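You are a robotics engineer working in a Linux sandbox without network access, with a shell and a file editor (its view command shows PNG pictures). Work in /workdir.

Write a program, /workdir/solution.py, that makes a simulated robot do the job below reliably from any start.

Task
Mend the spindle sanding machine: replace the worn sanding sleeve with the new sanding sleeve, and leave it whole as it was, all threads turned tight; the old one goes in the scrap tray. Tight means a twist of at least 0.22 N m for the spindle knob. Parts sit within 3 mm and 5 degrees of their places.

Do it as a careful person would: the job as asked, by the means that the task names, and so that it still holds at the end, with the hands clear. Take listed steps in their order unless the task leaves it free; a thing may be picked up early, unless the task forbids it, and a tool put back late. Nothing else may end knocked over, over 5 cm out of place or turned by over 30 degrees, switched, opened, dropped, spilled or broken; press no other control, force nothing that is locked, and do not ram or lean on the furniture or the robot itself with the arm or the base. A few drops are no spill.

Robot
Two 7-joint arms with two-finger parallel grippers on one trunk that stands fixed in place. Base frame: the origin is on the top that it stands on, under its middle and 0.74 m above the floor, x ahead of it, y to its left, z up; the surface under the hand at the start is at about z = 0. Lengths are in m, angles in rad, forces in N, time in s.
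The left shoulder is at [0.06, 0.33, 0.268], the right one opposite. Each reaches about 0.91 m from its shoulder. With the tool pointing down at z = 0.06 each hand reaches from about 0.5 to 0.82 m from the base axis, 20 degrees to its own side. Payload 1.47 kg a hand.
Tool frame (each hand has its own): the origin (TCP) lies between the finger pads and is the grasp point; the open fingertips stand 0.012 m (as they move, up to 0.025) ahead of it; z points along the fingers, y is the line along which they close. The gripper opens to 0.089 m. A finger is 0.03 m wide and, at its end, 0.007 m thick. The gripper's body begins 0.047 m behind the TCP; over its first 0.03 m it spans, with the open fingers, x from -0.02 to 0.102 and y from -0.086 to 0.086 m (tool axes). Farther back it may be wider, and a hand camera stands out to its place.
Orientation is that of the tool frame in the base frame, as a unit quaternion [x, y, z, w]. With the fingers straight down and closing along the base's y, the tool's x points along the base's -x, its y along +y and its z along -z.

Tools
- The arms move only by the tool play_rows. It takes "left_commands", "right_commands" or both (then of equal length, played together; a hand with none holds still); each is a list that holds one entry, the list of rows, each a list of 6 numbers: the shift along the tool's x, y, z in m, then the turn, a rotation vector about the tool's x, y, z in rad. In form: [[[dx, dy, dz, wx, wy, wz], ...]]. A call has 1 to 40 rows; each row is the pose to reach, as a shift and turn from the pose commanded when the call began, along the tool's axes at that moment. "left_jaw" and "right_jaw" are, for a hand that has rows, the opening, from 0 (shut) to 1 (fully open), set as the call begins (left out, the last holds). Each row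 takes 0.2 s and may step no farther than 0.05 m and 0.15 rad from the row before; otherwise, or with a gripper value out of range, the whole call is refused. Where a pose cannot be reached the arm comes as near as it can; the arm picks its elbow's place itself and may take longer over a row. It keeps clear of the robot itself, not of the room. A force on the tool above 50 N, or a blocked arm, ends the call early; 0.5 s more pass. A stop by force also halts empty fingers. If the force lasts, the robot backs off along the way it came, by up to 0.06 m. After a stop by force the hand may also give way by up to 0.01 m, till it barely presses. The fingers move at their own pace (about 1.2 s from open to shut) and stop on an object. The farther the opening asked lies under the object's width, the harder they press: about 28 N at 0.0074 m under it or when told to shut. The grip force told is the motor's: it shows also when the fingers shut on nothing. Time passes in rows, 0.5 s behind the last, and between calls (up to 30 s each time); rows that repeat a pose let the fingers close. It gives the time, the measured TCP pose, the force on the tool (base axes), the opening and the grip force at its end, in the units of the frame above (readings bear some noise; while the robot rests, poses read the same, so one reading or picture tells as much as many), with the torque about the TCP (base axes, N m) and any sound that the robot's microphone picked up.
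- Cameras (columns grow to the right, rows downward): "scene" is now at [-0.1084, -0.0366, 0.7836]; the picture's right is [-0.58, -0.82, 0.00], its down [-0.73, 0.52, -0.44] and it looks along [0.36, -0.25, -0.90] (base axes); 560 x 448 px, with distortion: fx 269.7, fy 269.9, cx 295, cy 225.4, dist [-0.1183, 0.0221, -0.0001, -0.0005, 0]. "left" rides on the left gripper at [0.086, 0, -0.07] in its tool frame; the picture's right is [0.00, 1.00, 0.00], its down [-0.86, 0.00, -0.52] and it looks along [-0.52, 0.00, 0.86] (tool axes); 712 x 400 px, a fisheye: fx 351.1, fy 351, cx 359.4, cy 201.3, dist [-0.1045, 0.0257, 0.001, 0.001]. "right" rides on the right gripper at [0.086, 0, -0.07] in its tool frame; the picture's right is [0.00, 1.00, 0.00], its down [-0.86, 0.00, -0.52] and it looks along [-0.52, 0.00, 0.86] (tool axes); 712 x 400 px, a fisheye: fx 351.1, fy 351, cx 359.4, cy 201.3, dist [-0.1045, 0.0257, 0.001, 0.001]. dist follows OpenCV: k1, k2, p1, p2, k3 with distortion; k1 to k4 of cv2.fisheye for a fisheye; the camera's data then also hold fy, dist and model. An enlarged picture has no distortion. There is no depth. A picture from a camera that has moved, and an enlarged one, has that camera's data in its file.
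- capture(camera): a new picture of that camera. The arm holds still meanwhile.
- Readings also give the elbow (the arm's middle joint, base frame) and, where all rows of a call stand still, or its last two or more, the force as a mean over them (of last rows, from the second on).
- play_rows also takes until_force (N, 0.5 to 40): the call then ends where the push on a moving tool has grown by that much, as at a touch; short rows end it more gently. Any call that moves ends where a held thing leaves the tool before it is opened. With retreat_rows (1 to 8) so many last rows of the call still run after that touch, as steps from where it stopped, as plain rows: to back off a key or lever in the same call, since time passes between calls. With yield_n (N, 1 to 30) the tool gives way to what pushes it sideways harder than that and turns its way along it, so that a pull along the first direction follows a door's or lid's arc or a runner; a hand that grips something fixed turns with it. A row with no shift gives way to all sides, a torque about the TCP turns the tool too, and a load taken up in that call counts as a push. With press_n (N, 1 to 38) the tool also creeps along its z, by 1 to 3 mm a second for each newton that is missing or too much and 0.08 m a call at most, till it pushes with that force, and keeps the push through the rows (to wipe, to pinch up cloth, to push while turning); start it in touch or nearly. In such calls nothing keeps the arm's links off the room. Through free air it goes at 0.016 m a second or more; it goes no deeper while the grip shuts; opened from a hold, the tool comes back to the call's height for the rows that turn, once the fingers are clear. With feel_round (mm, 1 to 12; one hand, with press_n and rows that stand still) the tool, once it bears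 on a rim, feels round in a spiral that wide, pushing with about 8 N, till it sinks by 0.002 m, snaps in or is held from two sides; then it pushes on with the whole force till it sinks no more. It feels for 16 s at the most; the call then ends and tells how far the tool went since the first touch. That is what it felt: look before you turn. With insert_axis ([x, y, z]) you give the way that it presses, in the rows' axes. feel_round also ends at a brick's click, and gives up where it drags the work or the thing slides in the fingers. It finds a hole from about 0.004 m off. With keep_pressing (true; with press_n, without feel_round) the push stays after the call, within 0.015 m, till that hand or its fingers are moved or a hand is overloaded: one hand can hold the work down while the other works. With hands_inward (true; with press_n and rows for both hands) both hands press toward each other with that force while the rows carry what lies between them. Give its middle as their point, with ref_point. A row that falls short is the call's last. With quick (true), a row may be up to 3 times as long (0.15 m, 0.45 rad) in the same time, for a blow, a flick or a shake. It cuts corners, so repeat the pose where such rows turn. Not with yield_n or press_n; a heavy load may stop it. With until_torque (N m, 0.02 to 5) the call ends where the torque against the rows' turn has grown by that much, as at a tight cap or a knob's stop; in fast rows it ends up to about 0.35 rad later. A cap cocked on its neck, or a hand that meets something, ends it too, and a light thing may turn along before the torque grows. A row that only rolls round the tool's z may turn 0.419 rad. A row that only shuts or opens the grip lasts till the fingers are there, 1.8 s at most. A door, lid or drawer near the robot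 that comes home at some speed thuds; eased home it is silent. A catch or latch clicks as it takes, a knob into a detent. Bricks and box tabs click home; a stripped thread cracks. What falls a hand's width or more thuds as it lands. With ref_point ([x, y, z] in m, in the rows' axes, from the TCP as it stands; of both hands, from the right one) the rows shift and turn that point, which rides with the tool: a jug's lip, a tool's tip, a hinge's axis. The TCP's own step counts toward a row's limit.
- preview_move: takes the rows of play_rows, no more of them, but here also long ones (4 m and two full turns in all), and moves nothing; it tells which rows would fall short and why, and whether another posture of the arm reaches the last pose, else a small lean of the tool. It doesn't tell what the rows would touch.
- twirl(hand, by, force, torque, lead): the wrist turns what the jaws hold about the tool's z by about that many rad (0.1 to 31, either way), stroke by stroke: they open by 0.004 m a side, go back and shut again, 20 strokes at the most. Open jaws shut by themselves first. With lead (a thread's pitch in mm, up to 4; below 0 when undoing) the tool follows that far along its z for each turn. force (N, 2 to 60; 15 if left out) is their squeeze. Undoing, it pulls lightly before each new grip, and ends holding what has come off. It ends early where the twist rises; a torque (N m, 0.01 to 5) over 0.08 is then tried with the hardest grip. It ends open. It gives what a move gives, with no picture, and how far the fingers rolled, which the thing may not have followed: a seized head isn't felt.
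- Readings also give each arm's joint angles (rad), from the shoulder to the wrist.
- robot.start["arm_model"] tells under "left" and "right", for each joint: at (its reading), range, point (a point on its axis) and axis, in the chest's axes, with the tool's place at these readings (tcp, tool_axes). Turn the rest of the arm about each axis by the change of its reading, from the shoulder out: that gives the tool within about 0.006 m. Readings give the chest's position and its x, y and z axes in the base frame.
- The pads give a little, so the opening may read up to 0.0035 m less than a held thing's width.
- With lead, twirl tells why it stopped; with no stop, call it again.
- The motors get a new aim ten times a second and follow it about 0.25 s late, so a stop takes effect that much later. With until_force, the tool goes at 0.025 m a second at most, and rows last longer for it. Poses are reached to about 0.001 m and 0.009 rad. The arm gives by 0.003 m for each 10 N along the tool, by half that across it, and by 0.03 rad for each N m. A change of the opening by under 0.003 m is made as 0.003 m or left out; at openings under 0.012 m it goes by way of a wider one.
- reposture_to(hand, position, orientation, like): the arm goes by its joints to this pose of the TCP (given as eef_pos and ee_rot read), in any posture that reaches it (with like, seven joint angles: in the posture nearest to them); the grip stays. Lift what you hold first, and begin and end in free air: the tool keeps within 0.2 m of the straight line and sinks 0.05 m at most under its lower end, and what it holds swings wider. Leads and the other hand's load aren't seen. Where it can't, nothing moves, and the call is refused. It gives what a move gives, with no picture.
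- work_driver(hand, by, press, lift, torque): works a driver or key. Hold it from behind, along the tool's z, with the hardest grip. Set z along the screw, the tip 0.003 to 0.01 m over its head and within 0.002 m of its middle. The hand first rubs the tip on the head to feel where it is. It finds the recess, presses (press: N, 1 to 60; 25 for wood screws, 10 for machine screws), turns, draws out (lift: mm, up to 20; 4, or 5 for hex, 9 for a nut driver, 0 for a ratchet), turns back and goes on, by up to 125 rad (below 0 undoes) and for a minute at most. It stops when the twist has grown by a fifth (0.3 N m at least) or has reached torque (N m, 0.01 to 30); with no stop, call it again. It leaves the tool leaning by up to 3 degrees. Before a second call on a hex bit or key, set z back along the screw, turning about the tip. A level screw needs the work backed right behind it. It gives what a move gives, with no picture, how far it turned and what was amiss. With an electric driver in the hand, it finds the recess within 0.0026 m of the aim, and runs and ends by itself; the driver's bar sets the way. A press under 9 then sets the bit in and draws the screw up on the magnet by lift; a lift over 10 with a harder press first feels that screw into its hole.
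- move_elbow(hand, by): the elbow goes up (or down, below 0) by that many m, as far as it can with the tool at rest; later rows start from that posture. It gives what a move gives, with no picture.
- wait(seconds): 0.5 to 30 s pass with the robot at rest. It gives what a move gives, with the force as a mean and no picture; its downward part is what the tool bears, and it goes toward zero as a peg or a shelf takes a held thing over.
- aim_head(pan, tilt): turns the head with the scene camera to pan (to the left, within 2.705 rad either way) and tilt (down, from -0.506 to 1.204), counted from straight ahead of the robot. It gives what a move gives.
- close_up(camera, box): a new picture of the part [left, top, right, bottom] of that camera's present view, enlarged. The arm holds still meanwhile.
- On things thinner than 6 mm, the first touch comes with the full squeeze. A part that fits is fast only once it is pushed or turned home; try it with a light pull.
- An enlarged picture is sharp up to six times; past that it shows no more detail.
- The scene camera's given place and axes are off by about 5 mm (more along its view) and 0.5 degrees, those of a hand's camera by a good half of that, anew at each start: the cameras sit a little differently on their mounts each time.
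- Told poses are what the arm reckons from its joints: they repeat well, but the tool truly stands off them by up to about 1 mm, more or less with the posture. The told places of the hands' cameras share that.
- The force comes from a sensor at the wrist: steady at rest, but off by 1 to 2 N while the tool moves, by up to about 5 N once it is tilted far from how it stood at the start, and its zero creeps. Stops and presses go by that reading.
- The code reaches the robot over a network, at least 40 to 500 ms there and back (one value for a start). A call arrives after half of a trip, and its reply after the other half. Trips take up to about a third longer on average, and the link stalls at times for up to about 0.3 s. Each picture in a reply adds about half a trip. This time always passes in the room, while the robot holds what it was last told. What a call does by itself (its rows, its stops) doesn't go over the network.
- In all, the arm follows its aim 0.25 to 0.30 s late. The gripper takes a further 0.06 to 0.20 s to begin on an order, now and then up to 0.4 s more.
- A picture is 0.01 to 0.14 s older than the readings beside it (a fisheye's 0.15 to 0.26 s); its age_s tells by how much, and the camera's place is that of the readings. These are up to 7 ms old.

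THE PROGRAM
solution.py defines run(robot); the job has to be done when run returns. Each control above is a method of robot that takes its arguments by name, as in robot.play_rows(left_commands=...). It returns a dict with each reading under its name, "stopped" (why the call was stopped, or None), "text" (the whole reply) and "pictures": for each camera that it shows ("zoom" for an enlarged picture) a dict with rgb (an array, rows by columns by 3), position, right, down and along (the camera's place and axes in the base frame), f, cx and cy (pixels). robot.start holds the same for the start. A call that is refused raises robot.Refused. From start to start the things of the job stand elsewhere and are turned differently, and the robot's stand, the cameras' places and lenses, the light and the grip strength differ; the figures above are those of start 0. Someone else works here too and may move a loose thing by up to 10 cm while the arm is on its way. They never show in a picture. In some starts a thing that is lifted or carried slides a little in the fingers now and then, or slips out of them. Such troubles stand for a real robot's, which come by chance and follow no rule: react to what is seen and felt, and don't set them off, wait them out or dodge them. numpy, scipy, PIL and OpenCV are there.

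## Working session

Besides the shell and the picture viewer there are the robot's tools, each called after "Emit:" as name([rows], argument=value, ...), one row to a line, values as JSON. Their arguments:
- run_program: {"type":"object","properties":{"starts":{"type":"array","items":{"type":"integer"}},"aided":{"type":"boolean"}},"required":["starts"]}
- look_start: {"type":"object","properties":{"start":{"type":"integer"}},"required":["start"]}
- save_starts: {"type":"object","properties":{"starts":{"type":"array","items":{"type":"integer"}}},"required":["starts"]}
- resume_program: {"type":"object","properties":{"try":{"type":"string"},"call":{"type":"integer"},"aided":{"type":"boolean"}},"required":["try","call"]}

Start 0 reads:
t: 0.0
left_eef_pos: [0.3867, -0.0629, 0.3085]
left_ee_rot: [-0.001, 1.0, 0.001, 0.0]
left_force: [0.0, 0.0, 0.0]
left_torque: [0.0, 0.0, 0.0]
left_gripper_width: 0.0888
left_finger_force: 0.1
left_joint angles: [0.84, 0.11, 0.042, 1.679, -0.005, 1.354, -2.26]
left_elbow: [0.115, 0.2659, 0.5539]
right_eef_pos: [0.1527, -0.6086, 0.3567]
right_ee_rot: [0.0, 1.0, -0.001, 0.0]
right_force: [0.0, 0.0, 0.0]
right_torque: [0.0, 0.0, 0.0]
right_gripper_width: 0.0888
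right_finger_force: 0.0
right_joint angles: [-1.702, -0.661, 0.3, 2.218, 0.183, 1.56, 1.679]
right_elbow: [0.0939, -0.193, 0.5301]
chest position: [-0.0001, 0.0001, 0.2681]
chest axes: [[1.0, 0.0, 0.0], [0.0, 1.0, 0.0], [0.0, 0.0, 1.0]]
head pan, tilt: [-0.618, 1.121]
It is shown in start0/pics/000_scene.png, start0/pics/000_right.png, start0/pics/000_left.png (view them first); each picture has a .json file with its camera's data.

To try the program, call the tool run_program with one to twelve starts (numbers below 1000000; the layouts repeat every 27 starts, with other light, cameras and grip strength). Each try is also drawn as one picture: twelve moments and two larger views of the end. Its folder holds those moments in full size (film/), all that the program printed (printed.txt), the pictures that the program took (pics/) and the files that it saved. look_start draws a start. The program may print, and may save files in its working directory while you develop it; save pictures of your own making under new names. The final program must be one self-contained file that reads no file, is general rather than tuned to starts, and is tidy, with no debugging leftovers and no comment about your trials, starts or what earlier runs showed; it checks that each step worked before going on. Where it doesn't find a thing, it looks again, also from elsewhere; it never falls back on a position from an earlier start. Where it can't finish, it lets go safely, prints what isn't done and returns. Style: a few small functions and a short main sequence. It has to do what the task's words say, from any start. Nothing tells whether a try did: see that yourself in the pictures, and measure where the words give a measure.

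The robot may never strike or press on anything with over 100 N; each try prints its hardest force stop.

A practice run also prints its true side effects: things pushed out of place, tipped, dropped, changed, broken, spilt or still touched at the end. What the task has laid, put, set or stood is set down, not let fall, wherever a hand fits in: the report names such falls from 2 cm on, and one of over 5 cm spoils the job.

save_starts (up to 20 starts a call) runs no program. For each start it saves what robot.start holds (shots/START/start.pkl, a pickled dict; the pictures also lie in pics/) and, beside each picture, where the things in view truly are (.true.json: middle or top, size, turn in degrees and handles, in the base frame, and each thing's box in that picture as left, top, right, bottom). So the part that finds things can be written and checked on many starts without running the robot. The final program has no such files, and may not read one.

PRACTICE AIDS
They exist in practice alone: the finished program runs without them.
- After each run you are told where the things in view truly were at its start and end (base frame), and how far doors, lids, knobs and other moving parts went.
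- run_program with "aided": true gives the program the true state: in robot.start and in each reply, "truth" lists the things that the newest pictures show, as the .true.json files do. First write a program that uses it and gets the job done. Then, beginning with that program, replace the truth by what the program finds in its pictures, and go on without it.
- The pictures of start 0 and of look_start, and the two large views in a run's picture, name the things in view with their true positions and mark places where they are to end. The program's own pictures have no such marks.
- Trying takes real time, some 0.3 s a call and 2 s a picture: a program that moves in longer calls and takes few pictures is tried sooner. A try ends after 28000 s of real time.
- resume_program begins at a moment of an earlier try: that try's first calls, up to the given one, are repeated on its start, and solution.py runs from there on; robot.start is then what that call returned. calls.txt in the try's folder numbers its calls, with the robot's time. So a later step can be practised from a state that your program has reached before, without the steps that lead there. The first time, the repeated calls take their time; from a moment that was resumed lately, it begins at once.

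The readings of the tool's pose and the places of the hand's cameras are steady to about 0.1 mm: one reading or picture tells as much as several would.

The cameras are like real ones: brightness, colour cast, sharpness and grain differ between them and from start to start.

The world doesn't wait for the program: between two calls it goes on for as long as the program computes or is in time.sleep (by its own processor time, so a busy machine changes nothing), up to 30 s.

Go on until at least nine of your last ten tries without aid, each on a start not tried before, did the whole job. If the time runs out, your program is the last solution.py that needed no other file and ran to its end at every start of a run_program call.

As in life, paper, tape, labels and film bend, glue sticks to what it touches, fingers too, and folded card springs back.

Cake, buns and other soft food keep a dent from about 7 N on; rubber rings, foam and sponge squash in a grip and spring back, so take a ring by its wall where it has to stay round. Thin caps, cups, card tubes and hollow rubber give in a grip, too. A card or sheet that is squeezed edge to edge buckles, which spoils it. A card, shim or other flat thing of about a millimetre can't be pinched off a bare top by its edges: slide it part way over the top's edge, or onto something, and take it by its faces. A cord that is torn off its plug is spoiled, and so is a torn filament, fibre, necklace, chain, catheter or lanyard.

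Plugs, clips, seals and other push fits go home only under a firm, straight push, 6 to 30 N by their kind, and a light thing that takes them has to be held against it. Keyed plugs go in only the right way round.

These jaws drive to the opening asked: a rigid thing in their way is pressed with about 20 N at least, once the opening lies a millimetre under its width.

```bash
cd /workdir; ls -laR . | head -50; cat start0/pics/*.json; nproc; free -g; python3 -c "import cv2, scipy, numpy, sys; print(cv2.__version__, scipy.__version__, numpy.__version__, sys.version)"
```

```text
.:
total 16
drwxr-xr-x  4 agent agent 4096 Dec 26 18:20 .
drwxr-xr-x 22 root  root  4096 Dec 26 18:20 ..
drwxr-xr-x  2 agent agent 4096 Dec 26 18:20 pics
drwxr-xr-x  3 agent agent 4096 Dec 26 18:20 start0

./pics:
total 8
drwxr-xr-x 2 agent agent 4096 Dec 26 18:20 .
drwxr-xr-x 4 agent agent 4096 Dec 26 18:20 ..

./start0:
total 12
drwxr-xr-x 3 agent agent 4096 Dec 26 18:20 .
drwxr-xr-x 4 agent agent 4096 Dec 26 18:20 ..
drwxr-xr-x 2 agent agent 4096 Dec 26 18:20 pics

./start0/pics:
total 1104
drwxr-xr-x 2 agent agent   4096 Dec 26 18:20 .
drwxr-xr-x 3 agent agent   4096 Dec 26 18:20 ..
-rw-r--r-- 1 agent agent    268 Jan  1  1970 000_left.json
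-rw-r--r-- 1 agent agent 423517 Jan  1  1970 000_left.png
-rw-r--r-- 1 agent agent    269 Jan  1  1970 000_right.json
-rw-r--r-- 1 agent agent 359138 Jan  1  1970 000_right.png
-rw-r--r-- 1 agent agent    279 Jan  1  1970 000_scene.json
-rw-r--r-- 1 agent agent 320235 Jan  1  1970 000_scene.png
{"position": [0.301, -0.0634, 0.378], "right": [0.0006, 1.0, 0.0045], "down": [0.8564, -0.0028, 0.5162], "along": [0.5162, 0.0036, -0.8564], "f": 351.1, "cx": 359.4, "cy": 201.3, "fy": 351.0, "dist": [-0.1045, 0.0257, 0.001, 0.001], "model": "fisheye", "age_s": 0.231}{"position": [0.0674, -0.6089, 0.4277], "right": [0.0024, 1.0, 0.002], "down": [0.8562, -0.0032, 0.5166], "along": [0.5166, 0.0004, -0.8562], "f": 351.1, "cx": 359.4, "cy": 201.3, "fy": 351.0, "dist": [-0.1045, 0.0257, 0.001, 0.001], "model": "fisheye", "age_s": 0.215}{"position": [-0.1084, -0.0366, 0.7836], "right": [-0.579, -0.8154, 0.0], "down": [-0.734, 0.5212, -0.4355], "along": [0.3551, -0.2521, -0.9002], "f": 269.7, "cx": 295.0, "cy": 225.4, "fy": 269.9, "dist": [-0.1183, 0.0221, -0.0001, -0.0005, 0], "model": "radial", "age_s": 0.028}2
               total        used        free      shared  buff/cache   available
Mem:               3           0           3           0           0           3
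Swap:              0           0           0
4.12.0 1.16.1 2.3.5 3.13.15 (main, Aug  5 2026, 12:25:43) [GCC 15.3.0]
```

View /workdir/start0/pics/000_scene.png

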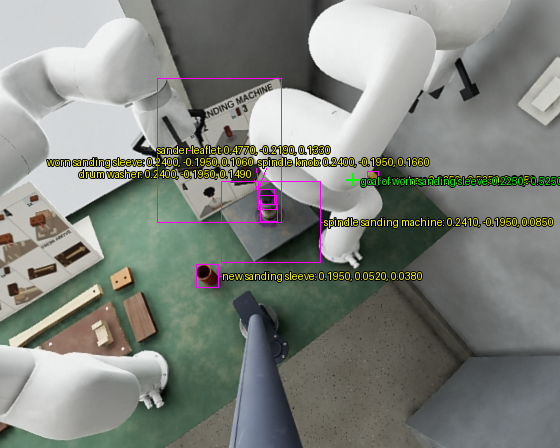

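View /workdir/start0/pics/000_right.png

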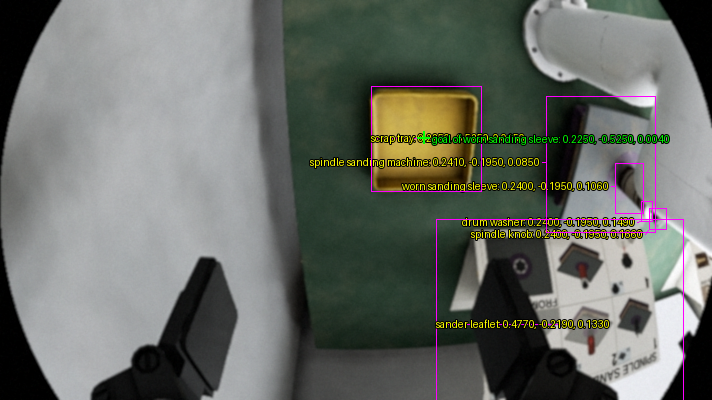

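View /workdir/start0/pics/000_left.png

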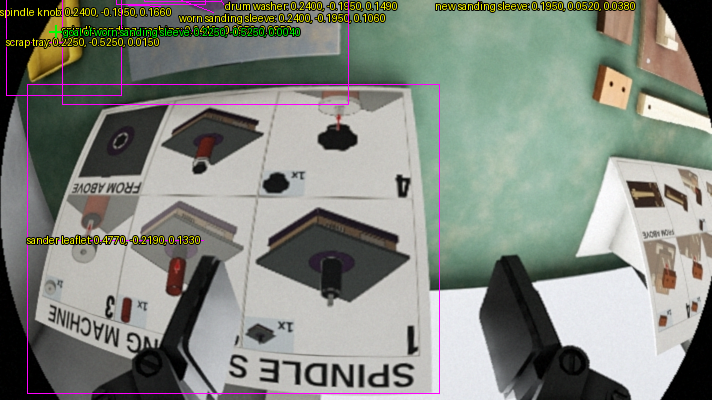

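Emit:
save_starts(starts=[0,1,2,3,4,5,6,7,8,9,10,11,12,13,14,15,16,17,18,19])

```text
shots/0: start.pkl, pics/000_scene.true.json, pics/000_right.true.json, pics/000_left.true.json
shots/1: start.pkl, pics/000_scene.true.json, pics/000_right.true.json, pics/000_left.true.json
shots/2: start.pkl, pics/000_scene.true.json, pics/000_right.true.json, pics/000_left.true.json
shots/3: start.pkl, pics/000_scene.true.json, pics/000_right.true.json, pics/000_left.true.json
shots/4: start.pkl, pics/000_scene.true.json, pics/000_right.true.json, pics/000_left.true.json
shots/5: start.pkl, pics/000_scene.true.json, pics/000_right.true.json, pics/000_left.true.json
shots/6: start.pkl, pics/000_scene.true.json, pics/000_right.true.json, pics/000_left.true.json
shots/7: start.pkl, pics/000_scene.true.json, pics/000_right.true.json, pics/000_left.true.json
shots/8: start.pkl, pics/000_scene.true.json, pics/000_right.true.json, pics/000_left.true.json
shots/9: start.pkl, pics/000_scene.true.json, pics/000_right.true.json, pics/000_left.true.json
shots/10: start.pkl, pics/000_scene.true.json, pics/000_right.true.json, pics/000_left.true.json
shots/11: start.pkl, pics/000_scene.true.json, pics/000_right.true.json, pics/000_left.true.json
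shots/12: start.pkl, pics/000_scene.true.json, pics/000_right.true.json, pics/000_left.true.json
shots/13: start.pkl, pics/000_scene.true.json, pics/000_right.true.json, pics/000_left.true.json
shots/14: start.pkl, pics/000_scene.true.json, pics/000_right.true.json, pics/000_left.true.json
shots/15: start.pkl, pics/000_scene.true.json, pics/000_right.true.json, pics/000_left.true.json
shots/16: start.pkl, pics/000_scene.true.json, pics/000_right.true.json, pics/000_left.true.json
shots/17: start.pkl, pics/000_scene.true.json, pics/000_right.true.json, pics/000_left.true.json
shots/18: start.pkl, pics/000_scene.true.json, pics/000_right.true.json, pics/000_left.true.json
shots/19: start.pkl, pics/000_scene.true.json, pics/000_right.true.json, pics/000_left.true.json
```

Emit:
save_starts(starts=[20,21,22,23,24,25,26,27,28,29,30,31,32,33,34,35,36,37,38,39])

```text
shots/20: start.pkl, pics/000_scene.true.json, pics/000_right.true.json, pics/000_left.true.json
shots/21: start.pkl, pics/000_scene.true.json, pics/000_right.true.json, pics/000_left.true.json
shots/22: start.pkl, pics/000_scene.true.json, pics/000_right.true.json, pics/000_left.true.json
shots/23: start.pkl, pics/000_scene.true.json, pics/000_right.true.json, pics/000_left.true.json
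shots/24: start.pkl, pics/000_scene.true.json, pics/000_right.true.json, pics/000_left.true.json
shots/25: start.pkl, pics/000_scene.true.json, pics/000_right.true.json, pics/000_left.true.json
shots/26: start.pkl, pics/000_scene.true.json, pics/000_right.true.json, pics/000_left.true.json
shots/27: start.pkl, pics/000_scene.true.json, pics/000_right.true.json, pics/000_left.true.json
shots/28: start.pkl, pics/000_scene.true.json, pics/000_right.true.json, pics/000_left.true.json
shots/29: start.pkl, pics/000_scene.true.json, pics/000_right.true.json, pics/000_left.true.json
shots/30: start.pkl, pics/000_scene.true.json, pics/000_right.true.json, pics/000_left.true.json
shots/31: start.pkl, pics/000_scene.true.json, pics/000_right.true.json, pics/000_left.true.json
shots/32: start.pkl, pics/000_scene.true.json, pics/000_right.true.json, pics/000_left.true.json
shots/33: start.pkl, pics/000_scene.true.json, pics/000_right.true.json, pics/000_left.true.json
shots/34: start.pkl, pics/000_scene.true.json, pics/000_right.true.json, pics/000_left.true.json
shots/35: start.pkl, pics/000_scene.true.json, pics/000_right.true.json, pics/000_left.true.json
shots/36: start.pkl, pics/000_scene.true.json, pics/000_right.true.json, pics/000_left.true.json
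shots/37: start.pkl, pics/000_scene.true.json, pics/000_right.true.json, pics/000_left.true.json
shots/38: start.pkl, pics/000_scene.true.json, pics/000_right.true.json, pics/000_left.true.json
shots/39: start.pkl, pics/000_scene.true.json, pics/000_right.true.json, pics/000_left.true.json
```

```bash
cd /workdir; ls -R shots/0; for c in scene right left; do cat shots/0/pics/000_$c.true.json; echo; done; python3 -c "
import pickle
d=pickle.load(open('shots/0/start.pkl','rb'))
for k,v in d.items():
    if k=='pictures':
        for c,p in v.items(): print(c,{a:(b.shape if a=='rgb' else b) for a,b in p.items()})
    else: print(k,repr(v))
"
```

```text
shots/0:
pics
start.pkl

shots/0/pics:
000_left.json
000_left.png
000_left.true.json
000_right.json
000_right.png
000_right.true.json
000_scene.json
000_scene.png
000_scene.true.json
{"time_s": 0.0, "things": [{"name": "new sanding sleeve", "centre": [0.195, 0.052, 0.038], "size": [0.044, 0.044, 0.075], "yaw": -59.0, "tilt": 0, "foot_top_z": [0.0, 0.075], "box": [196, 264, 218, 287]}, {"name": "drum washer", "centre": [0.24, -0.195, 0.149], "size": [0.048, 0.048, 0.009], "yaw": -90.0, "tilt": 0, "foot_top_z": [0.144, 0.153], "box": [258, 195, 276, 209]}, {"name": "spindle knob", "centre": [0.24, -0.195, 0.166], "size": [0.037, 0.042, 0.026], "yaw": -90.0, "tilt": 0, "foot_top_z": [0.153, 0.179], "box": [258, 189, 274, 204]}, {"name": "worn sanding sleeve", "centre": [0.24, -0.195, 0.106], "size": [0.044, 0.044, 0.075], "yaw": -90.0, "tilt": 0, "foot_top_z": [0.068, 0.143], "box": [260, 204, 277, 221]}, {"name": "sleeve tray", "top": [0.225, -0.525, 0.004], "size": [0.124, 0.124], "yaw": -88.0}, {"name": "sander leaflet", "centre": [0.477, -0.219, 0.133], "size": [0.42, 0.193, 0.265], "yaw": -91.0, "tilt": 0, "foot_top_z":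 [0.0, 0.265], "box": [157, 78, 281, 222]}, {"name": "spindle sanding machine", "centre": [0.241, -0.195, 0.085], "size": [0.23, 0.203, 0.169], "yaw": -90.0, "tilt": 0, "foot_top_z": [0.0, 0.169], "box": [221, 181, 320, 262]}, {"name": "scrap tray", "centre": [0.225, -0.525, 0.015], "size": [0.13, 0.13, 0.03], "yaw": -88.0, "tilt": 0, "foot_top_z": [0.0, 0.03], "box": [367, 171, 378, 185]}]}
{"time_s": 0.0, "things": [{"name": "new sanding sleeve", "centre": [0.195, 0.052, 0.038], "size": [0.044, 0.044, 0.075], "yaw": -59.0, "tilt": 0, "foot_top_z": [0.0, 0.075]}, {"name": "drum washer", "centre": [0.24, -0.195, 0.149], "size": [0.048, 0.048, 0.009], "yaw": -90.0, "tilt": 0, "foot_top_z": [0.144, 0.153], "box": [641, 201, 652, 221]}, {"name": "spindle knob", "centre": [0.24, -0.195, 0.166], "size": [0.037, 0.042, 0.026], "yaw": -90.0, "tilt": 0, "foot_top_z": [0.153, 0.179], "box": [649, 208, 666, 229]}, {"name": "worn sanding sleeve", "centre": [0.24, -0.195, 0.106], "size": [0.044, 0.044, 0.075], "yaw": -90.0, "tilt": 0, "foot_top_z": [0.068, 0.143], "box": [615, 163, 643, 213]}, {"name": "sleeve tray", "top": [0.225, -0.525, 0.004], "size": [0.124, 0.124], "yaw": -88.0}, {"name": "sander leaflet", "centre": [0.477, -0.219, 0.133], "size": [0.42, 0.193, 0.265], "yaw": -91.0, "tilt": 0, "foot_top_z": [0.0, 0.265], "box": [436, 219, 683, 430]}, {"name": "spindle sanding machine", "centre": [0.241, -0.195, 0.085], "size": [0.23, 0.203, 0.169], "yaw": -90.0, "tilt": 0, "foot_top_z": [0.0, 0.169], "box": [546, 96, 655, 232]}, {"name": "scrap tray", "centre": [0.225, -0.525, 0.015], "size": [0.13, 0.13, 0.03], "yaw": -88.0, "tilt": 0, "foot_top_z": [0.0, 0.03], "box": [371, 86, 481, 191]}]}
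{"time_s": 0.0, "things": [{"name": "new sanding sleeve", "centre": [0.195, 0.052, 0.038], "size": [0.044, 0.044, 0.075], "yaw": -59.0, "tilt": 0, "foot_top_z": [0.0, 0.075], "box": [435, -103, 523, -33]}, {"name": "drum washer", "centre": [0.24, -0.195, 0.149], "size": [0.048, 0.048, 0.009], "yaw": -90.0, "tilt": 0, "foot_top_z": [0.144, 0.153], "box": [144, -80, 221, 1]}, {"name": "spindle knob", "centre": [0.24, -0.195, 0.166], "size": [0.037, 0.042, 0.026], "yaw": -90.0, "tilt": 0, "foot_top_z": [0.153, 0.179], "box": [116, -83, 205, 4]}, {"name": "worn sanding sleeve", "centre": [0.24, -0.195, 0.106], "size": [0.044, 0.044, 0.075], "yaw": -90.0, "tilt": 0, "foot_top_z": [0.068, 0.143], "box": [179, -69, 248, -1]}, {"name": "sleeve tray", "top": [0.225, -0.525, 0.004], "size": [0.124, 0.124], "yaw": -88.0}, {"name": "sander leaflet", "centre": [0.477, -0.219, 0.133], "size": [0.42, 0.193, 0.265], "yaw": -91.0, "tilt": 0, "foot_top_z": [0.0, 0.265], "box": [27, 84, 439, 393]}, {"name": "spindle sanding machine", "centre": [0.241, -0.195, 0.085], "size": [0.23, 0.203, 0.169], "yaw": -90.0, "tilt": 0, "foot_top_z": [0.0, 0.169], "box": [62, -130, 348, 104]}, {"name": "scrap tray", "centre": [0.225, -0.525, 0.015], "size": [0.13, 0.13, 0.03], "yaw": -88.0, "tilt": 0, "foot_top_z": [0.0, 0.03], "box": [6, -52, 121, 95]}]}
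stopped None
text 't: 0.0\nleft_eef_pos: [0.3867, -0.0629, 0.3085]\nleft_ee_rot: [-0.001, 1.0, 0.001, 0.0]\nleft_force: [0.0, 0.0, 0.0]\nleft_torque: [0.0, 0.0, 0.0]\nleft_gripper_width: 0.0888\nleft_finger_force: 0.1\nleft_joint angles: [0.84, 0.11, 0.042, 1.679, -0.005, 1.354, -2.26]\nleft_elbow: [0.115, 0.2659, 0.5539]\nright_eef_pos: [0.1527, -0.6086, 0.3567]\nright_ee_rot: [0.0, 1.0, -0.001, 0.0]\nright_force: [0.0, 0.0, 0.0]\nright_torque: [0.0, 0.0, 0.0]\nright_gripper_width: 0.0888\nright_finger_force: 0.0\nright_joint angles: [-1.702, -0.661, 0.3, 2.218, 0.183, 1.56, 1.679]\nright_elbow: [0.0939, -0.193, 0.5301]\nchest position: [-0.0001, 0.0001, 0.2681]\nchest axes: [[1.0, 0.0, 0.0], [0.0, 1.0, 0.0], [0.0, 0.0, 1.0]]\nhead pan, tilt: [-0.618, 1.121]'
t 0.0
left_eef_pos [0.3867, -0.0629, 0.3085]
left_ee_rot [-0.001, 1.0, 0.001, 0.0]
left_force [0.0, 0.0, 0.0]
left_torque [0.0, 0.0, 0.0]
left_gripper_width 0.0888
left_finger_force 0.1
left_joint angles [0.84, 0.11, 0.042, 1.679, -0.005, 1.354, -2.26]
left_elbow [0.115, 0.2659, 0.5539]
right_eef_pos [0.1527, -0.6086, 0.3567]
right_ee_rot [0.0, 1.0, -0.001, 0.0]
right_force [0.0, 0.0, 0.0]
right_torque [0.0, 0.0, 0.0]
right_gripper_width 0.0888
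right_finger_force 0.0
right_joint angles [-1.702, -0.661, 0.3, 2.218, 0.183, 1.56, 1.679]
right_elbow [0.0939, -0.193, 0.5301]
chest position [-0.0001, 0.0001, 0.2681]
chest axes [[1.0, 0.0, 0.0], [0.0, 1.0, 0.0], [0.0, 0.0, 1.0]]
head pan, tilt [-0.618, 1.121]
scene {'position': array([-0.1084, -0.0366,  0.7836]), 'right': array([-0.579 , -0.8154,  0.    ]), 'down': array([-0.734 ,  0.5212, -0.4355]), 'along': array([ 0.3551, -0.2521, -0.9002]), 'f': 269.7, 'cx': 295.0, 'cy': 225.4, 'fy': 269.9, 'dist': array([-1.183e-01,  2.210e-02, -1.000e-04, -5.000e-04,  0.000e+00]), 'model': 'radial', 'age_s': 0.028, 'rgb': (448, 560, 3)}
right {'position': array([ 0.0674, -0.6089,  0.4277]), 'right': array([0.0024, 1.    , 0.002 ]), 'down': array([ 0.8562, -0.0032,  0.5166]), 'along': array([ 5.166e-01,  4.000e-04, -8.562e-01]), 'f': 351.1, 'cx': 359.4, 'cy': 201.3, 'fy': 351.0, 'dist': array([-0.1045,  0.0257,  0.001 ,  0.001 ]), 'model': 'fisheye', 'age_s': 0.215, 'rgb': (400, 712, 3)}
left {'position': array([ 0.301 , -0.0634,  0.378 ]), 'right': array([6.0e-04, 1.0e+00, 4.5e-03]), 'down': array([ 0.8564, -0.0028,  0.5162]), 'along': array([ 0.5162,  0.0036, -0.8564]), 'f': 351.1, 'cx': 359.4, 'cy': 201.3, 'fy': 351.0, 'dist': array([-0.1045,  0.0257,  0.001 ,  0.001 ]), 'model': 'fisheye', 'age_s': 0.231, 'rgb': (400, 712, 3)}
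arm_model {'left': {'at': [0.83863, 0.10961, 0.04154, 1.67831, -0.00506, 1.35507, -2.2595], 'range': [[-3.05433, 3.05433], [-2.02458, 2.05949], [-3.05433, 3.05433], [-0.05236, 3.15905], [-3.05433, 3.05433], [-1.65806, 3.10669], [-3.05433, 3.05433]], 'point': [[0.06, 0.33, 0.0], [0.06, 0.33, 0.0], [0.0814, 0.3062, 0.2913], [0.1147, 0.2659, 0.2855], [0.3384, -0.0047, 0.2875], [0.3384, -0.0047, 0.2875], [0.3867, -0.0632, 0.1903]], 'axis': [[0.0, 0.0, -1.0], [0.7437, 0.6685, 0.0], [-0.0731, 0.0814, -0.994], [0.7707, 0.6372, -0.0045], [-0.6215, 0.7533, 0.2154], [0.7714, 0.6363, 0.0004], [0.0006, -0.0013, 1.0]], 'slides': [False, False, False, False, False, False, False], 'tcp': [0.3866, -0.063, 0.0405], 'tool_axes': [[-1.0, -0.0011, 0.0006], [-0.0011, 1.0, 0.0013], [-0.0006, 0.0013, -1.0]]}, 'right': {'at': [-1.70152, -0.66061, 0.30089, 2.21796, 0.18274, 1.56102, 1.67953], 'range': [[-3.05433, 3.05433], [-2.02458, 2.05949], [-3.05433, 3.05433], [-0.05236, 3.15905], [-3.05433, 3.05433], [-1.65806, 3.10669], [-3.05433, 3.05433]], 'point': [[0.06, -0.33, 0.0], [0.06, -0.33, 0.0], [0.0834, -0.1517, 0.2314], [0.0937, -0.193, 0.2622], [0.1447, -0.5326, 0.3354], [0.1447, -0.5326, 0.3354], [0.1529, -0.6083, 0.2385]], 'axis': [[0.0, 0.0, 1.0], [0.9915, -0.1304, 0.0], [0.08, 0.6084, 0.7896], [0.9774, 0.1075, -0.1818], [0.1077, -0.9941, -0.0085], [0.9942, 0.1077, -0.0002], [0.0, -0.0012, -1.0]], 'slides': [False, False, False, False, False, False, False], 'tcp': [0.1528, -0.6085, 0.0887], 'tool_axes': [[-1.0, 0.0008, 0.0], [0.0008, 1.0, -0.0012], [0.0, -0.0012, -1.0]]}}
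```

```bash
cd /workdir; mkdir -p dev; cat > dev/summ.py <<'E'
import pickle, json, numpy as np, cv2, sys
for s in range(40):
    d=pickle.load(open(f'shots/{s}/start.pkl','rb'))
    T={}
    for c in ['scene','left','right']:
        for t in json.load(open(f'shots/{s}/pics/000_{c}.true.json'))['things']: T[t['name']]=t
    print(s,'L',d['left_eef_pos'],'R',d['right_eef_pos'],'head',d['head pan, tilt'],'cam',d['pictures']['scene']['position'], d['chest position'])
    for n in sorted(T):
        t=T[n]
        print('     ',n,t.get('centre',t.get('top')),t['size'],t['yaw'],t.get('foot_top_z'))
E
python3 dev/summ.py | head -150
```

```text
0 L [0.3867, -0.0629, 0.3085] R [0.1527, -0.6086, 0.3567] head [-0.618, 1.121] cam [-0.1084 -0.0366  0.7836] [-0.0001, 0.0001, 0.2681]
      drum washer [0.24, -0.195, 0.149] [0.048, 0.048, 0.009] -90.0 [0.144, 0.153]
      new sanding sleeve [0.195, 0.052, 0.038] [0.044, 0.044, 0.075] -59.0 [0.0, 0.075]
      sander leaflet [0.477, -0.219, 0.133] [0.42, 0.193, 0.265] -91.0 [0.0, 0.265]
      scrap tray [0.225, -0.525, 0.015] [0.13, 0.13, 0.03] -88.0 [0.0, 0.03]
      sleeve tray [0.225, -0.525, 0.004] [0.124, 0.124] -88.0 None
      spindle knob [0.24, -0.195, 0.166] [0.037, 0.042, 0.026] -90.0 [0.153, 0.179]
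      spindle sanding machine [0.241, -0.195, 0.085] [0.23, 0.203, 0.169] -90.0 [0.0, 0.169]
      worn sanding sleeve [0.24, -0.195, 0.106] [0.044, 0.044, 0.075] -90.0 [0.068, 0.143]
1 L [0.3159, -0.0579, 0.3872] R [0.5496, -0.3303, 0.3571] head [-0.562, 1.133] cam [-0.1072 -0.0333  0.7829] [-0.0002, 0.0001, 0.2678]
      drum washer [0.24, -0.195, 0.149] [0.048, 0.048, 0.009] -90.0 [0.144, 0.153]
      new sanding sleeve [0.198, 0.099, 0.038] [0.044, 0.044, 0.075] 176.0 [0.0, 0.075]
      sander leaflet [0.498, -0.185, 0.133] [0.42, 0.193, 0.265] -89.0 [0.0, 0.265]
      sleeve tray [0.225, -0.525, 0.004] [0.124, 0.124] -88.0 None
      spindle knob [0.24, -0.195, 0.166] [0.037, 0.042, 0.026] -90.0 [0.153, 0.179]
      spindle sanding machine [0.241, -0.195, 0.085] [0.23, 0.203, 0.169] -90.0 [0.0, 0.169]
      worn sanding sleeve [0.24, -0.195, 0.106] [0.044, 0.044, 0.075] -90.0 [0.068, 0.143]
2 L [0.4623, -0.0162, 0.3361] R [0.3571, -0.4628, 0.3403] head [-0.52, 1.11] cam [-0.1044 -0.0318  0.7844] [-0.0001, -0.0001, 0.268]
      drum washer [0.29, -0.195, 0.149] [0.048, 0.048, 0.009] -90.0 [0.144, 0.153]
      mallet core block [0.398, 0.282, 0.01] [0.058, 0.052, 0.019] -96.0 [0.0, 0.019]
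      new sanding sleeve [0.169, -0.014, 0.038] [0.044, 0.044, 0.075] 48.0 [0.0, 0.075]
      sander leaflet [0.548, -0.122, 0.133] [0.42, 0.193, 0.265] -82.0 [0.0, 0.265]
      scrap tray [0.275, -0.525, 0.015] [0.13, 0.13, 0.03] -88.0 [0.0, 0.03]
      sleeve tray [0.275, -0.525, 0.004] [0.124, 0.124] -88.0 None
      spindle knob [0.29, -0.195, 0.166] [0.037, 0.042, 0.026] -90.0 [0.153, 0.179]
      spindle sanding machine [0.291, -0.195, 0.085] [0.23, 0.203, 0.169] -90.0 [0.0, 0.169]
      worn sanding sleeve [0.29, -0.195, 0.106] [0.044, 0.044, 0.075] -90.0 [0.068, 0.143]
3 L [0.3885, -0.0494, 0.3091] R [0.3632, -0.4487, 0.3613] head [-0.841, 1.166] cam [-0.1201 -0.0446  0.7809] [-0.0, 0.0001, 0.2681]
      drum washer [0.29, -0.345, 0.149] [0.048, 0.048, 0.009] -90.0 [0.144, 0.153]
      mallet core block [0.398, 0.132, 0.01] [0.058, 0.052, 0.019] -96.0 [0.0, 0.019]
      new sanding sleeve [0.043, -0.111, 0.038] [0.044, 0.044, 0.075] 78.0 [0.0, 0.075]
      sander leaflet [0.613, -0.47, 0.133] [0.42, 0.193, 0.265] -83.0 [0.0, 0.265]
      scrap tray [0.275, -0.675, 0.015] [0.13, 0.13, 0.03] -88.0 [0.0, 0.03]
      sleeve tray [0.275, -0.675, 0.004] [0.124, 0.124] -88.0 None
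      smooth mallet cheek [0.26, 0.127, 0.01] [0.058, 0.13, 0.019] -93.0 [0.0, 0.019]
      spindle knob [0.29, -0.345, 0.166] [0.037, 0.042, 0.026] -90.0 [0.153, 0.179]
      spindle sanding machine [0.291, -0.345, 0.085] [0.23, 0.203, 0.169] -90.0 [0.0, 0.169]
      worn sanding sleeve [0.29, -0.345, 0.106] [0.044, 0.044, 0.075] -90.0 [0.068, 0.143]
4 L [0.3171, -0.0433, 0.3771] R [0.3424, -0.5049, 0.4294] head [-0.522, 1.129] cam [-0.1058 -0.0312  0.7831] [0.0001, 0.0, 0.2679]
      drum washer [0.29, -0.195, 0.149] [0.048, 0.048, 0.009] -90.0 [0.144, 0.153]
      new sanding sleeve [0.098, -0.057, 0.038] [0.044, 0.044, 0.075] -150.0 [0.0, 0.075]
      sander leaflet [0.521, -0.156, 0.133] [0.42, 0.193, 0.265] -92.0 [0.0, 0.265]
      scrap tray [0.275, -0.525, 0.015] [0.13, 0.13, 0.03] -88.0 [0.0, 0.03]
      sleeve tray [0.275, -0.525, 0.004] [0.124, 0.124] -88.0 None
      spindle knob [0.29, -0.195, 0.166] [0.037, 0.042, 0.026] -90.0 [0.153, 0.179]
      spindle sanding machine [0.291, -0.195, 0.085] [0.23, 0.203, 0.169] -90.0 [0.0, 0.169]
      worn sanding sleeve [0.29, -0.195, 0.106] [0.044, 0.044, 0.075] -90.0 [0.068, 0.143]
5 L [0.3899, -0.0368, 0.3323] R [0.4341, -0.3294, 0.3578] head [-0.82, 1.056] cam [-0.1138 -0.0495  0.7879] [0.0001, 0.0, 0.268]
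      drum washer [0.24, -0.195, 0.149] [0.048, 0.048, 0.009] -90.0 [0.144, 0.153]
      new sanding sleeve [0.183, 0.021, 0.038] [0.044, 0.044, 0.075] -135.0 [0.0, 0.075]
      sander leaflet [0.504, -0.252, 0.133] [0.42, 0.193, 0.265] -83.0 [0.0, 0.265]
      sleeve tray [0.225, -0.525, 0.004] [0.124, 0.124] -88.0 None
      spindle knob [0.24, -0.195, 0.166] [0.037, 0.042, 0.026] -90.0 [0.153, 0.179]
      spindle sanding machine [0.241, -0.195, 0.085] [0.23, 0.203, 0.169] -90.0 [0.0, 0.169]
      worn sanding sleeve [0.24, -0.195, 0.106] [0.044, 0.044, 0.075] -90.0 [0.068, 0.143]
6 L [0.3888, -0.0464, 0.3089] R [0.4339, -0.3301, 0.3568] head [-0.518, 1.082] cam [-0.1026 -0.0327  0.7862] [-0.0001, -0.0001, 0.2681]
      drum washer [0.24, -0.195, 0.149] [0.048, 0.048, 0.009] -90.0 [0.144, 0.153]
      mallet core block [0.348, 0.282, 0.01] [0.058, 0.052, 0.019] -96.0 [0.0, 0.019]
      new sanding sleeve [0.219, -0.002, 0.038] [0.044, 0.044, 0.075] 30.0 [0.0, 0.075]
      sander leaflet [0.556, -0.128, 0.133] [0.42, 0.193, 0.265] -95.0 [0.0, 0.265]
      sleeve tray [0.225, -0.525, 0.004] [0.124, 0.124] -88.0 None
      spindle knob [0.24, -0.195, 0.166] [0.037, 0.042, 0.026] -90.0 [0.153, 0.179]
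      spindle sanding machine [0.241, -0.195, 0.085] [0.23, 0.203, 0.169] -90.0 [0.0, 0.169]
      worn sanding sleeve [0.24, -0.195, 0.106] [0.044, 0.044, 0.075] -90.0 [0.068, 0.143]
7 L [0.3147, -0.06, 0.4168] R [0.3268, -0.33, 0.357] head [-0.466, 1.112] cam [-0.103  -0.0287  0.7841] [-0.0001, 0.0001, 0.268]
      drum washer [0.24, -0.195, 0.149] [0.048, 0.048, 0.009] -90.0 [0.144, 0.153]
      new sanding sleeve [0.234, 0.166, 0.038] [0.044, 0.044, 0.075] -69.0 [0.0, 0.075]
      sander leaflet [0.515, -0.098, 0.133] [0.42, 0.193, 0.265] -93.0 [0.0, 0.265]
      scrap tray [0.225, -0.525, 0.015] [0.13, 0.13, 0.03] -88.0 [0.0, 0.03]
      sleeve tray [0.225, -0.525, 0.004] [0.124, 0.124] -88.0 None
      spindle knob [0.24, -0.195, 0.166] [0.037, 0.042, 0.026] -90.0 [0.153, 0.179]
      spindle sanding machine [0.241, -0.195, 0.085] [0.23, 0.203, 0.169] -90.0 [0.0, 0.169]
      worn sanding sleeve [0.24, -0.195, 0.106] [0.044, 0.044, 0.075] -90.0 [0.068, 0.143]
8 L [0.3146, -0.0619, 0.4385] R [0.3262, -0.3301, 0.3571] head [-0.738, 1.098] cam [-0.1121 -0.0436  0.7851] [0.0001, -0.0001, 0.268]
      drum washer [0.24, -0.195, 0.149] [0.048, 0.048, 0.009] -90.0 [0.144, 0.153]
      new sanding sleeve [0.125, 0.001, 0.038] [0.044, 0.044, 0.075] -41.0 [0.0, 0.075]
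      sander leaflet [0.512, -0.144, 0.133] [0.42, 0.193, 0.265] -99.0 [0.0, 0.265]
      scrap tray [0.225, -0.525, 0.015] [0.13, 0.13, 0.03] -88.0 [0.0, 0.03]
      sleeve tray [0.225, -0.525, 0.004] [0.124, 0.124] -88.0 None
      spindle knob [0.24, -0.195, 0.166] [0.037, 0.042, 0.026] -90.0 [0.153, 0.179]
      spindle sanding machine [0.241, -0.195, 0.085] [0.23, 0.203, 0.169] -90.0 [0.0, 0.169]
      worn sanding sleeve [0.24, -0.195, 0.106] [0.044, 0.044, 0.075] -90.0 [0.068, 0.143]
9 L [0.3914, -0.0168, 0.3884] R [0.5496, -0.3299, 0.3569] head [-0.794, 1.201] cam [-0.1199 -0.0409  0.7789] [-0.0001, -0.0001, 0.268]
      drum washer [0.24, -0.195, 0.149] [0.048, 0.048, 0.009] -90.0 [0.144, 0.153]
      new sanding sleeve [0.042, -0.111, 0.038] [0.044, 0.044, 0.075] -124.0 [0.0, 0.075]
      sander leaflet [0.553, -0.133, 0.133] [0.42, 0.193, 0.265] -98.0 [0.0, 0.265]
      sleeve tray [0.225, -0.525, 0.004] [0.124, 0.124] -88.0 None
      spindle knob [0.24, -0.195, 0.166] [0.037, 0.042, 0.026] -90.0 [0.153, 0.179]
      spindle sanding machine [0.241, -0.195, 0.085] [0.23, 0.203, 0.169] -90.0 [0.0, 0.169]
      worn sanding sleeve [0.24, -0.195, 0.106] [0.044, 0.044, 0.075] -90.0 [0.068, 0.143]
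10 L [0.3913, -0.0125, 0.3808] R [0.5497, -0.3304, 0.357] head [-0.396, 1.14] cam [-0.1031 -0.0239  0.7825] [-0.0001, 0.0001, 0.2679]
      drum washer [0.24, -0.195, 0.149] [0.048, 0.048, 0.009] -90.0 [0.144, 0.153]
      new sanding sleeve [0.19, 0.168, 0.038] [0.044, 0.044, 0.075] 139.0 [0.0, 0.075]
      sander leaflet [0.568, -0.135, 0.133] [0.42, 0.193, 0.265] -93.0 [0.0, 0.265]
      sleeve tray [0.225, -0.525, 0.004] [0.124, 0.124] -88.0 None
      spindle knob [0.24, -0.195, 0.166] [0.037, 0.042, 0.026] -90.0 [0.153, 0.179]
      spindle sanding machine [0.241, -0.195, 0.085] [0.23, 0.203, 0.169] -90.0 [0.0, 0.169]
      worn sanding sleeve [0.24, -0.195, 0.106] [0.044, 0.044, 0.075] -90.0 [0.068, 0.143]
11 L [0.3919, -0.0131, 0.3792] R [0.4338, -0.3301, 0.3568] head [-0.585, 1.201] cam [-0.1123 -0.0316  0.7789] [0.0, -0.0001, 0.268]
      drum washer [0.24, -0.195, 0.149] [0.048, 0.048, 0.009] -90.0 [0.144, 0.153]
      new sanding sleeve [0.14, 0.176, 0.038] [0.044, 0.044, 0.075] 179.0 [0.0, 0.075]
      sander leaflet [0.503, -0.23, 0.133] [0.42, 0.193, 0.265] -77.0 [0.0, 0.265]
      sleeve tray [0.225, -0.525, 0.004] [0.124, 0.124] -88.0 None
      spindle knob [0.24, -0.195, 0.166] [0.037, 0.042, 0.026] -90.0 [0.153, 0.179]
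      spindle sanding machine [0.241, -0.195, 0.085] [0.23, 0.203, 0.169] -90.0 [0.0, 0.169]
      worn sanding sleeve [0.24, -0.195, 0.106] [0.044, 0.044, 0.075] -90.0 [0.068, 0.143]
12 L [0.3849, -0.0747, 0.3305] R [0.3812, -0.4793, 0.3322] head [-0.588, 1.08] cam [-0.1051 -0.0367  0.7862] [0.0001, 0.0, 0.268]
      drum washer [0.29, -0.195, 0.149] [0.048, 0.048, 0.009] -90.0 [0.144, 0.153]
      new sanding sleeve [0.137, -0.159, 0.038] [0.044, 0.044, 0.075] 99.0 [0.0, 0.075]
      sander leaflet [0.569, -0.235, 0.133] [0.42, 0.193, 0.265] -89.0 [0.0, 0.265]
      scrap tray [0.275, -0.525, 0.015] [0.13, 0.13, 0.03] -88.0 [0.0, 0.03]
      sleeve tray [0.275, -0.525, 0.004] [0.124, 0.124] -88.0 None
      spindle knob [0.29, -0.195, 0.166] [0.037, 0.042, 0.026] -90.0 [0.153, 0.179]
      spindle sanding machine [0.291, -0.195, 0.085] [0.23, 0.203, 0.169] -90.0 [0.0, 0.169]
      worn sanding sleeve [0.29, -0.195, 0.106] [0.044, 0.044, 0.075] -90.0 [0.068, 0.143]
13 L [0.3922, -0.0035, 0.3839] R [0.3266, -0.3306, 0.3567] head [-0.469, 1.066] cam [-0.1002 -0.0304  0.7872] [0.0001, -0.0001, 0.2679]
      drum washer [0.24, -0.195, 0.149] [0.048, 0.048, 0.009] -90.0 [0.144, 0.153]
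      new sanding sleeve [0.206, 0.031, 0.038] [0.044, 0.044, 0.075] -124.0 [0.0, 0.075]
      sander leaflet [0.554, -0.115, 0.133] [0.42, 0.193, 0.265] -82.0 [0.0, 0.265]
      scrap tray [0.225, -0.525, 0.015] [0.13, 0.13, 0.03] -88.0 [0.0, 0.03]
      sleeve tray [0.225, -0.525, 0.004] [0.124, 0.124] -88.0 None
      spindle knob [0.24, -0.195, 0.166] [0.037, 0.042, 0.026] -90.0 [0.153, 0.179]
      spindle sanding machine [0.241, -0.195, 0.085] [0.23, 0.203, 0.169] -90.0 [0.0, 0.169]
      worn sanding sleeve [0.24, -0.195, 0.106] [0.044, 0.044, 0.075] -90.0 [0.068, 0.143]
14 L [0.3885, -0.0483, 0.3088] R [0.2941, -0.4455, 0.3972] head [-0.634, 0.984] cam [-0.1014 -0.043   0.793 ] [-0.0001, -0.0, 0.268]
      drum washer [0.29, -0.295, 0.149] [0.048, 0.048, 0.009] -90.0 [0.144, 0.153]
      mallet core block [0.398, 0.182, 0.01] [0.058, 0.052, 0.019] -96.0 [0.0, 0.019]
      new sanding sleeve [0.374, -0.066, 0.038] [0.044, 0.044, 0.075] -107.0 [0.0, 0.075]
      sander leaflet [0.568, -0.198, 0.133] [0.42, 0.193, 0.265] -95.0 [0.0, 0.265]
      scrap tray [0.275, -0.625, 0.015] [0.13, 0.13, 0.03] -88.0 [0.0, 0.03]
      sleeve tray [0.275, -0.625, 0.004] [0.124, 0.124] -88.0 None
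      smooth mallet cheek [0.26, 0.177, 0.01] [0.058, 0.13, 0.019] -93.0 [0.0, 0.019]
      spindle knob [0.29, -0.295, 0.166] [0.037, 0.042, 0.026] -90.0 [0.153, 0.179]
      spindle sanding machine [0.291, -0.295, 0.085] [0.23, 0.203, 0.169] -90.0 [0.0, 0.169]
      worn sanding sleeve [0.29, -0.295, 0.106] [0.044, 0.044, 0.075] -90.0 [0.068, 0.143]
15 L [0.3161, -0.0492, 0.4144] R [0.3271, -0.3301, 0.3571] head [-0.73, 1.122] cam [-0.113  -0.0422  0.7836] [0.0001, -0.0, 0.268]
      drum washer [0.24, -0.195, 0.149] [0.048, 0.048, 0.009] -90.0 [0.144, 0.153]
      new sanding sleeve [0.204, -0.002, 0.038] [0.044, 0.044, 0.075] -134.0 [0.0, 0.075]
      sander leaflet [0.511, -0.168, 0.133] [0.42, 0.193, 0.265] -101.0 [0.0, 0.265]
      scrap tray [0.225, -0.525, 0.015] [0.13, 0.13, 0.03] -88.0 [0.0, 0.03]
      sleeve tray [0.225, -0.525, 0.004] [0.124, 0.124] -88.0 None
      spindle knob [0.24, -0.195, 0.166] [0.037, 0.042, 0.026] -90.0 [0.153, 0.179]
      spindle sanding machine [0.241, -0.195, 0.085] [0.23, 0.203, 0.169] -90.0 [0.0, 0.169]
      worn sanding sleeve [0.24, -0.195, 0.106] [0.044, 0.044, 0.075] -90.0 [0.068, 0.143]
16 L [0.3176, -0.0452, 0.3738] R [0.3498, -0.4451, 0.4023] head [-1.08, 1.021] cam [-0.1268 -0.0619  0.7904] [0.0001, -0.0001, 0.2681]
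      drum washer [0.29, -0.245, 0.149] [0.048, 0.048, 0.009] -90.0 [0.144, 0.153]
      new sanding sleeve [0.121, -0.117, 0.038] [0.044, 0.044, 0.075] 178.0 [0.0, 0.075]
      sander leaflet [0.544, -0.305, 0.133] [0.42, 0.193, 0.265] -84.0 [0.0, 0.265]
      scrap tray [0.275, -0.575, 0.015] [0.13, 0.13, 0.03] -88.0 [0.0, 0.03]
      sleeve tray [0.275, -0.575, 0.004] [0.124, 0.124] -88.0 NoneTraceback (most recent call last):
  File "/workdir/dev/summ.py", line 10, in <module>
    print('     ',n,t.get('centre',t.get('top')),t['size'],t['yaw'],t.get('foot_top_z'))
    ~~~~~^^^^^^^^^^^^^^^^^^^^^^^^^^^^^^^^^^^^^^^^^^^^^^^^^^^^^^^^^^^^^^^^^^^^^^^^^^^^^^^
BrokenPipeError: [Errno 32] Broken pipe
```

```bash
cd /workdir; cat > dev/sheet.py <<'E'
import pickle, numpy as np, cv2, sys
def sheet(starts,cam,name,cols=3):
    ims=[]
    for s in starts:
        d=pickle.load(open(f'shots/{s}/start.pkl','rb'))
        im=d['pictures'][cam]['rgb'][:,:,::-1].copy()
        cv2.putText(im,str(s),(5,25),0,0.9,(0,0,255),2)
        ims.append(im)
    while len(ims)%cols: ims.append(np.zeros_like(ims[0]))
    cv2.imwrite(name,np.vstack([np.hstack(ims[i:i+cols]) for i in range(0,len(ims),cols)]))
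sheet(range(0,9),'scene','dev/s0.png')
sheet(range(9,18),'scene','dev/s1.png')
sheet(range(18,27),'scene','dev/s2.png')
E
python3 dev/sheet.py
```

```text
(no output)
```

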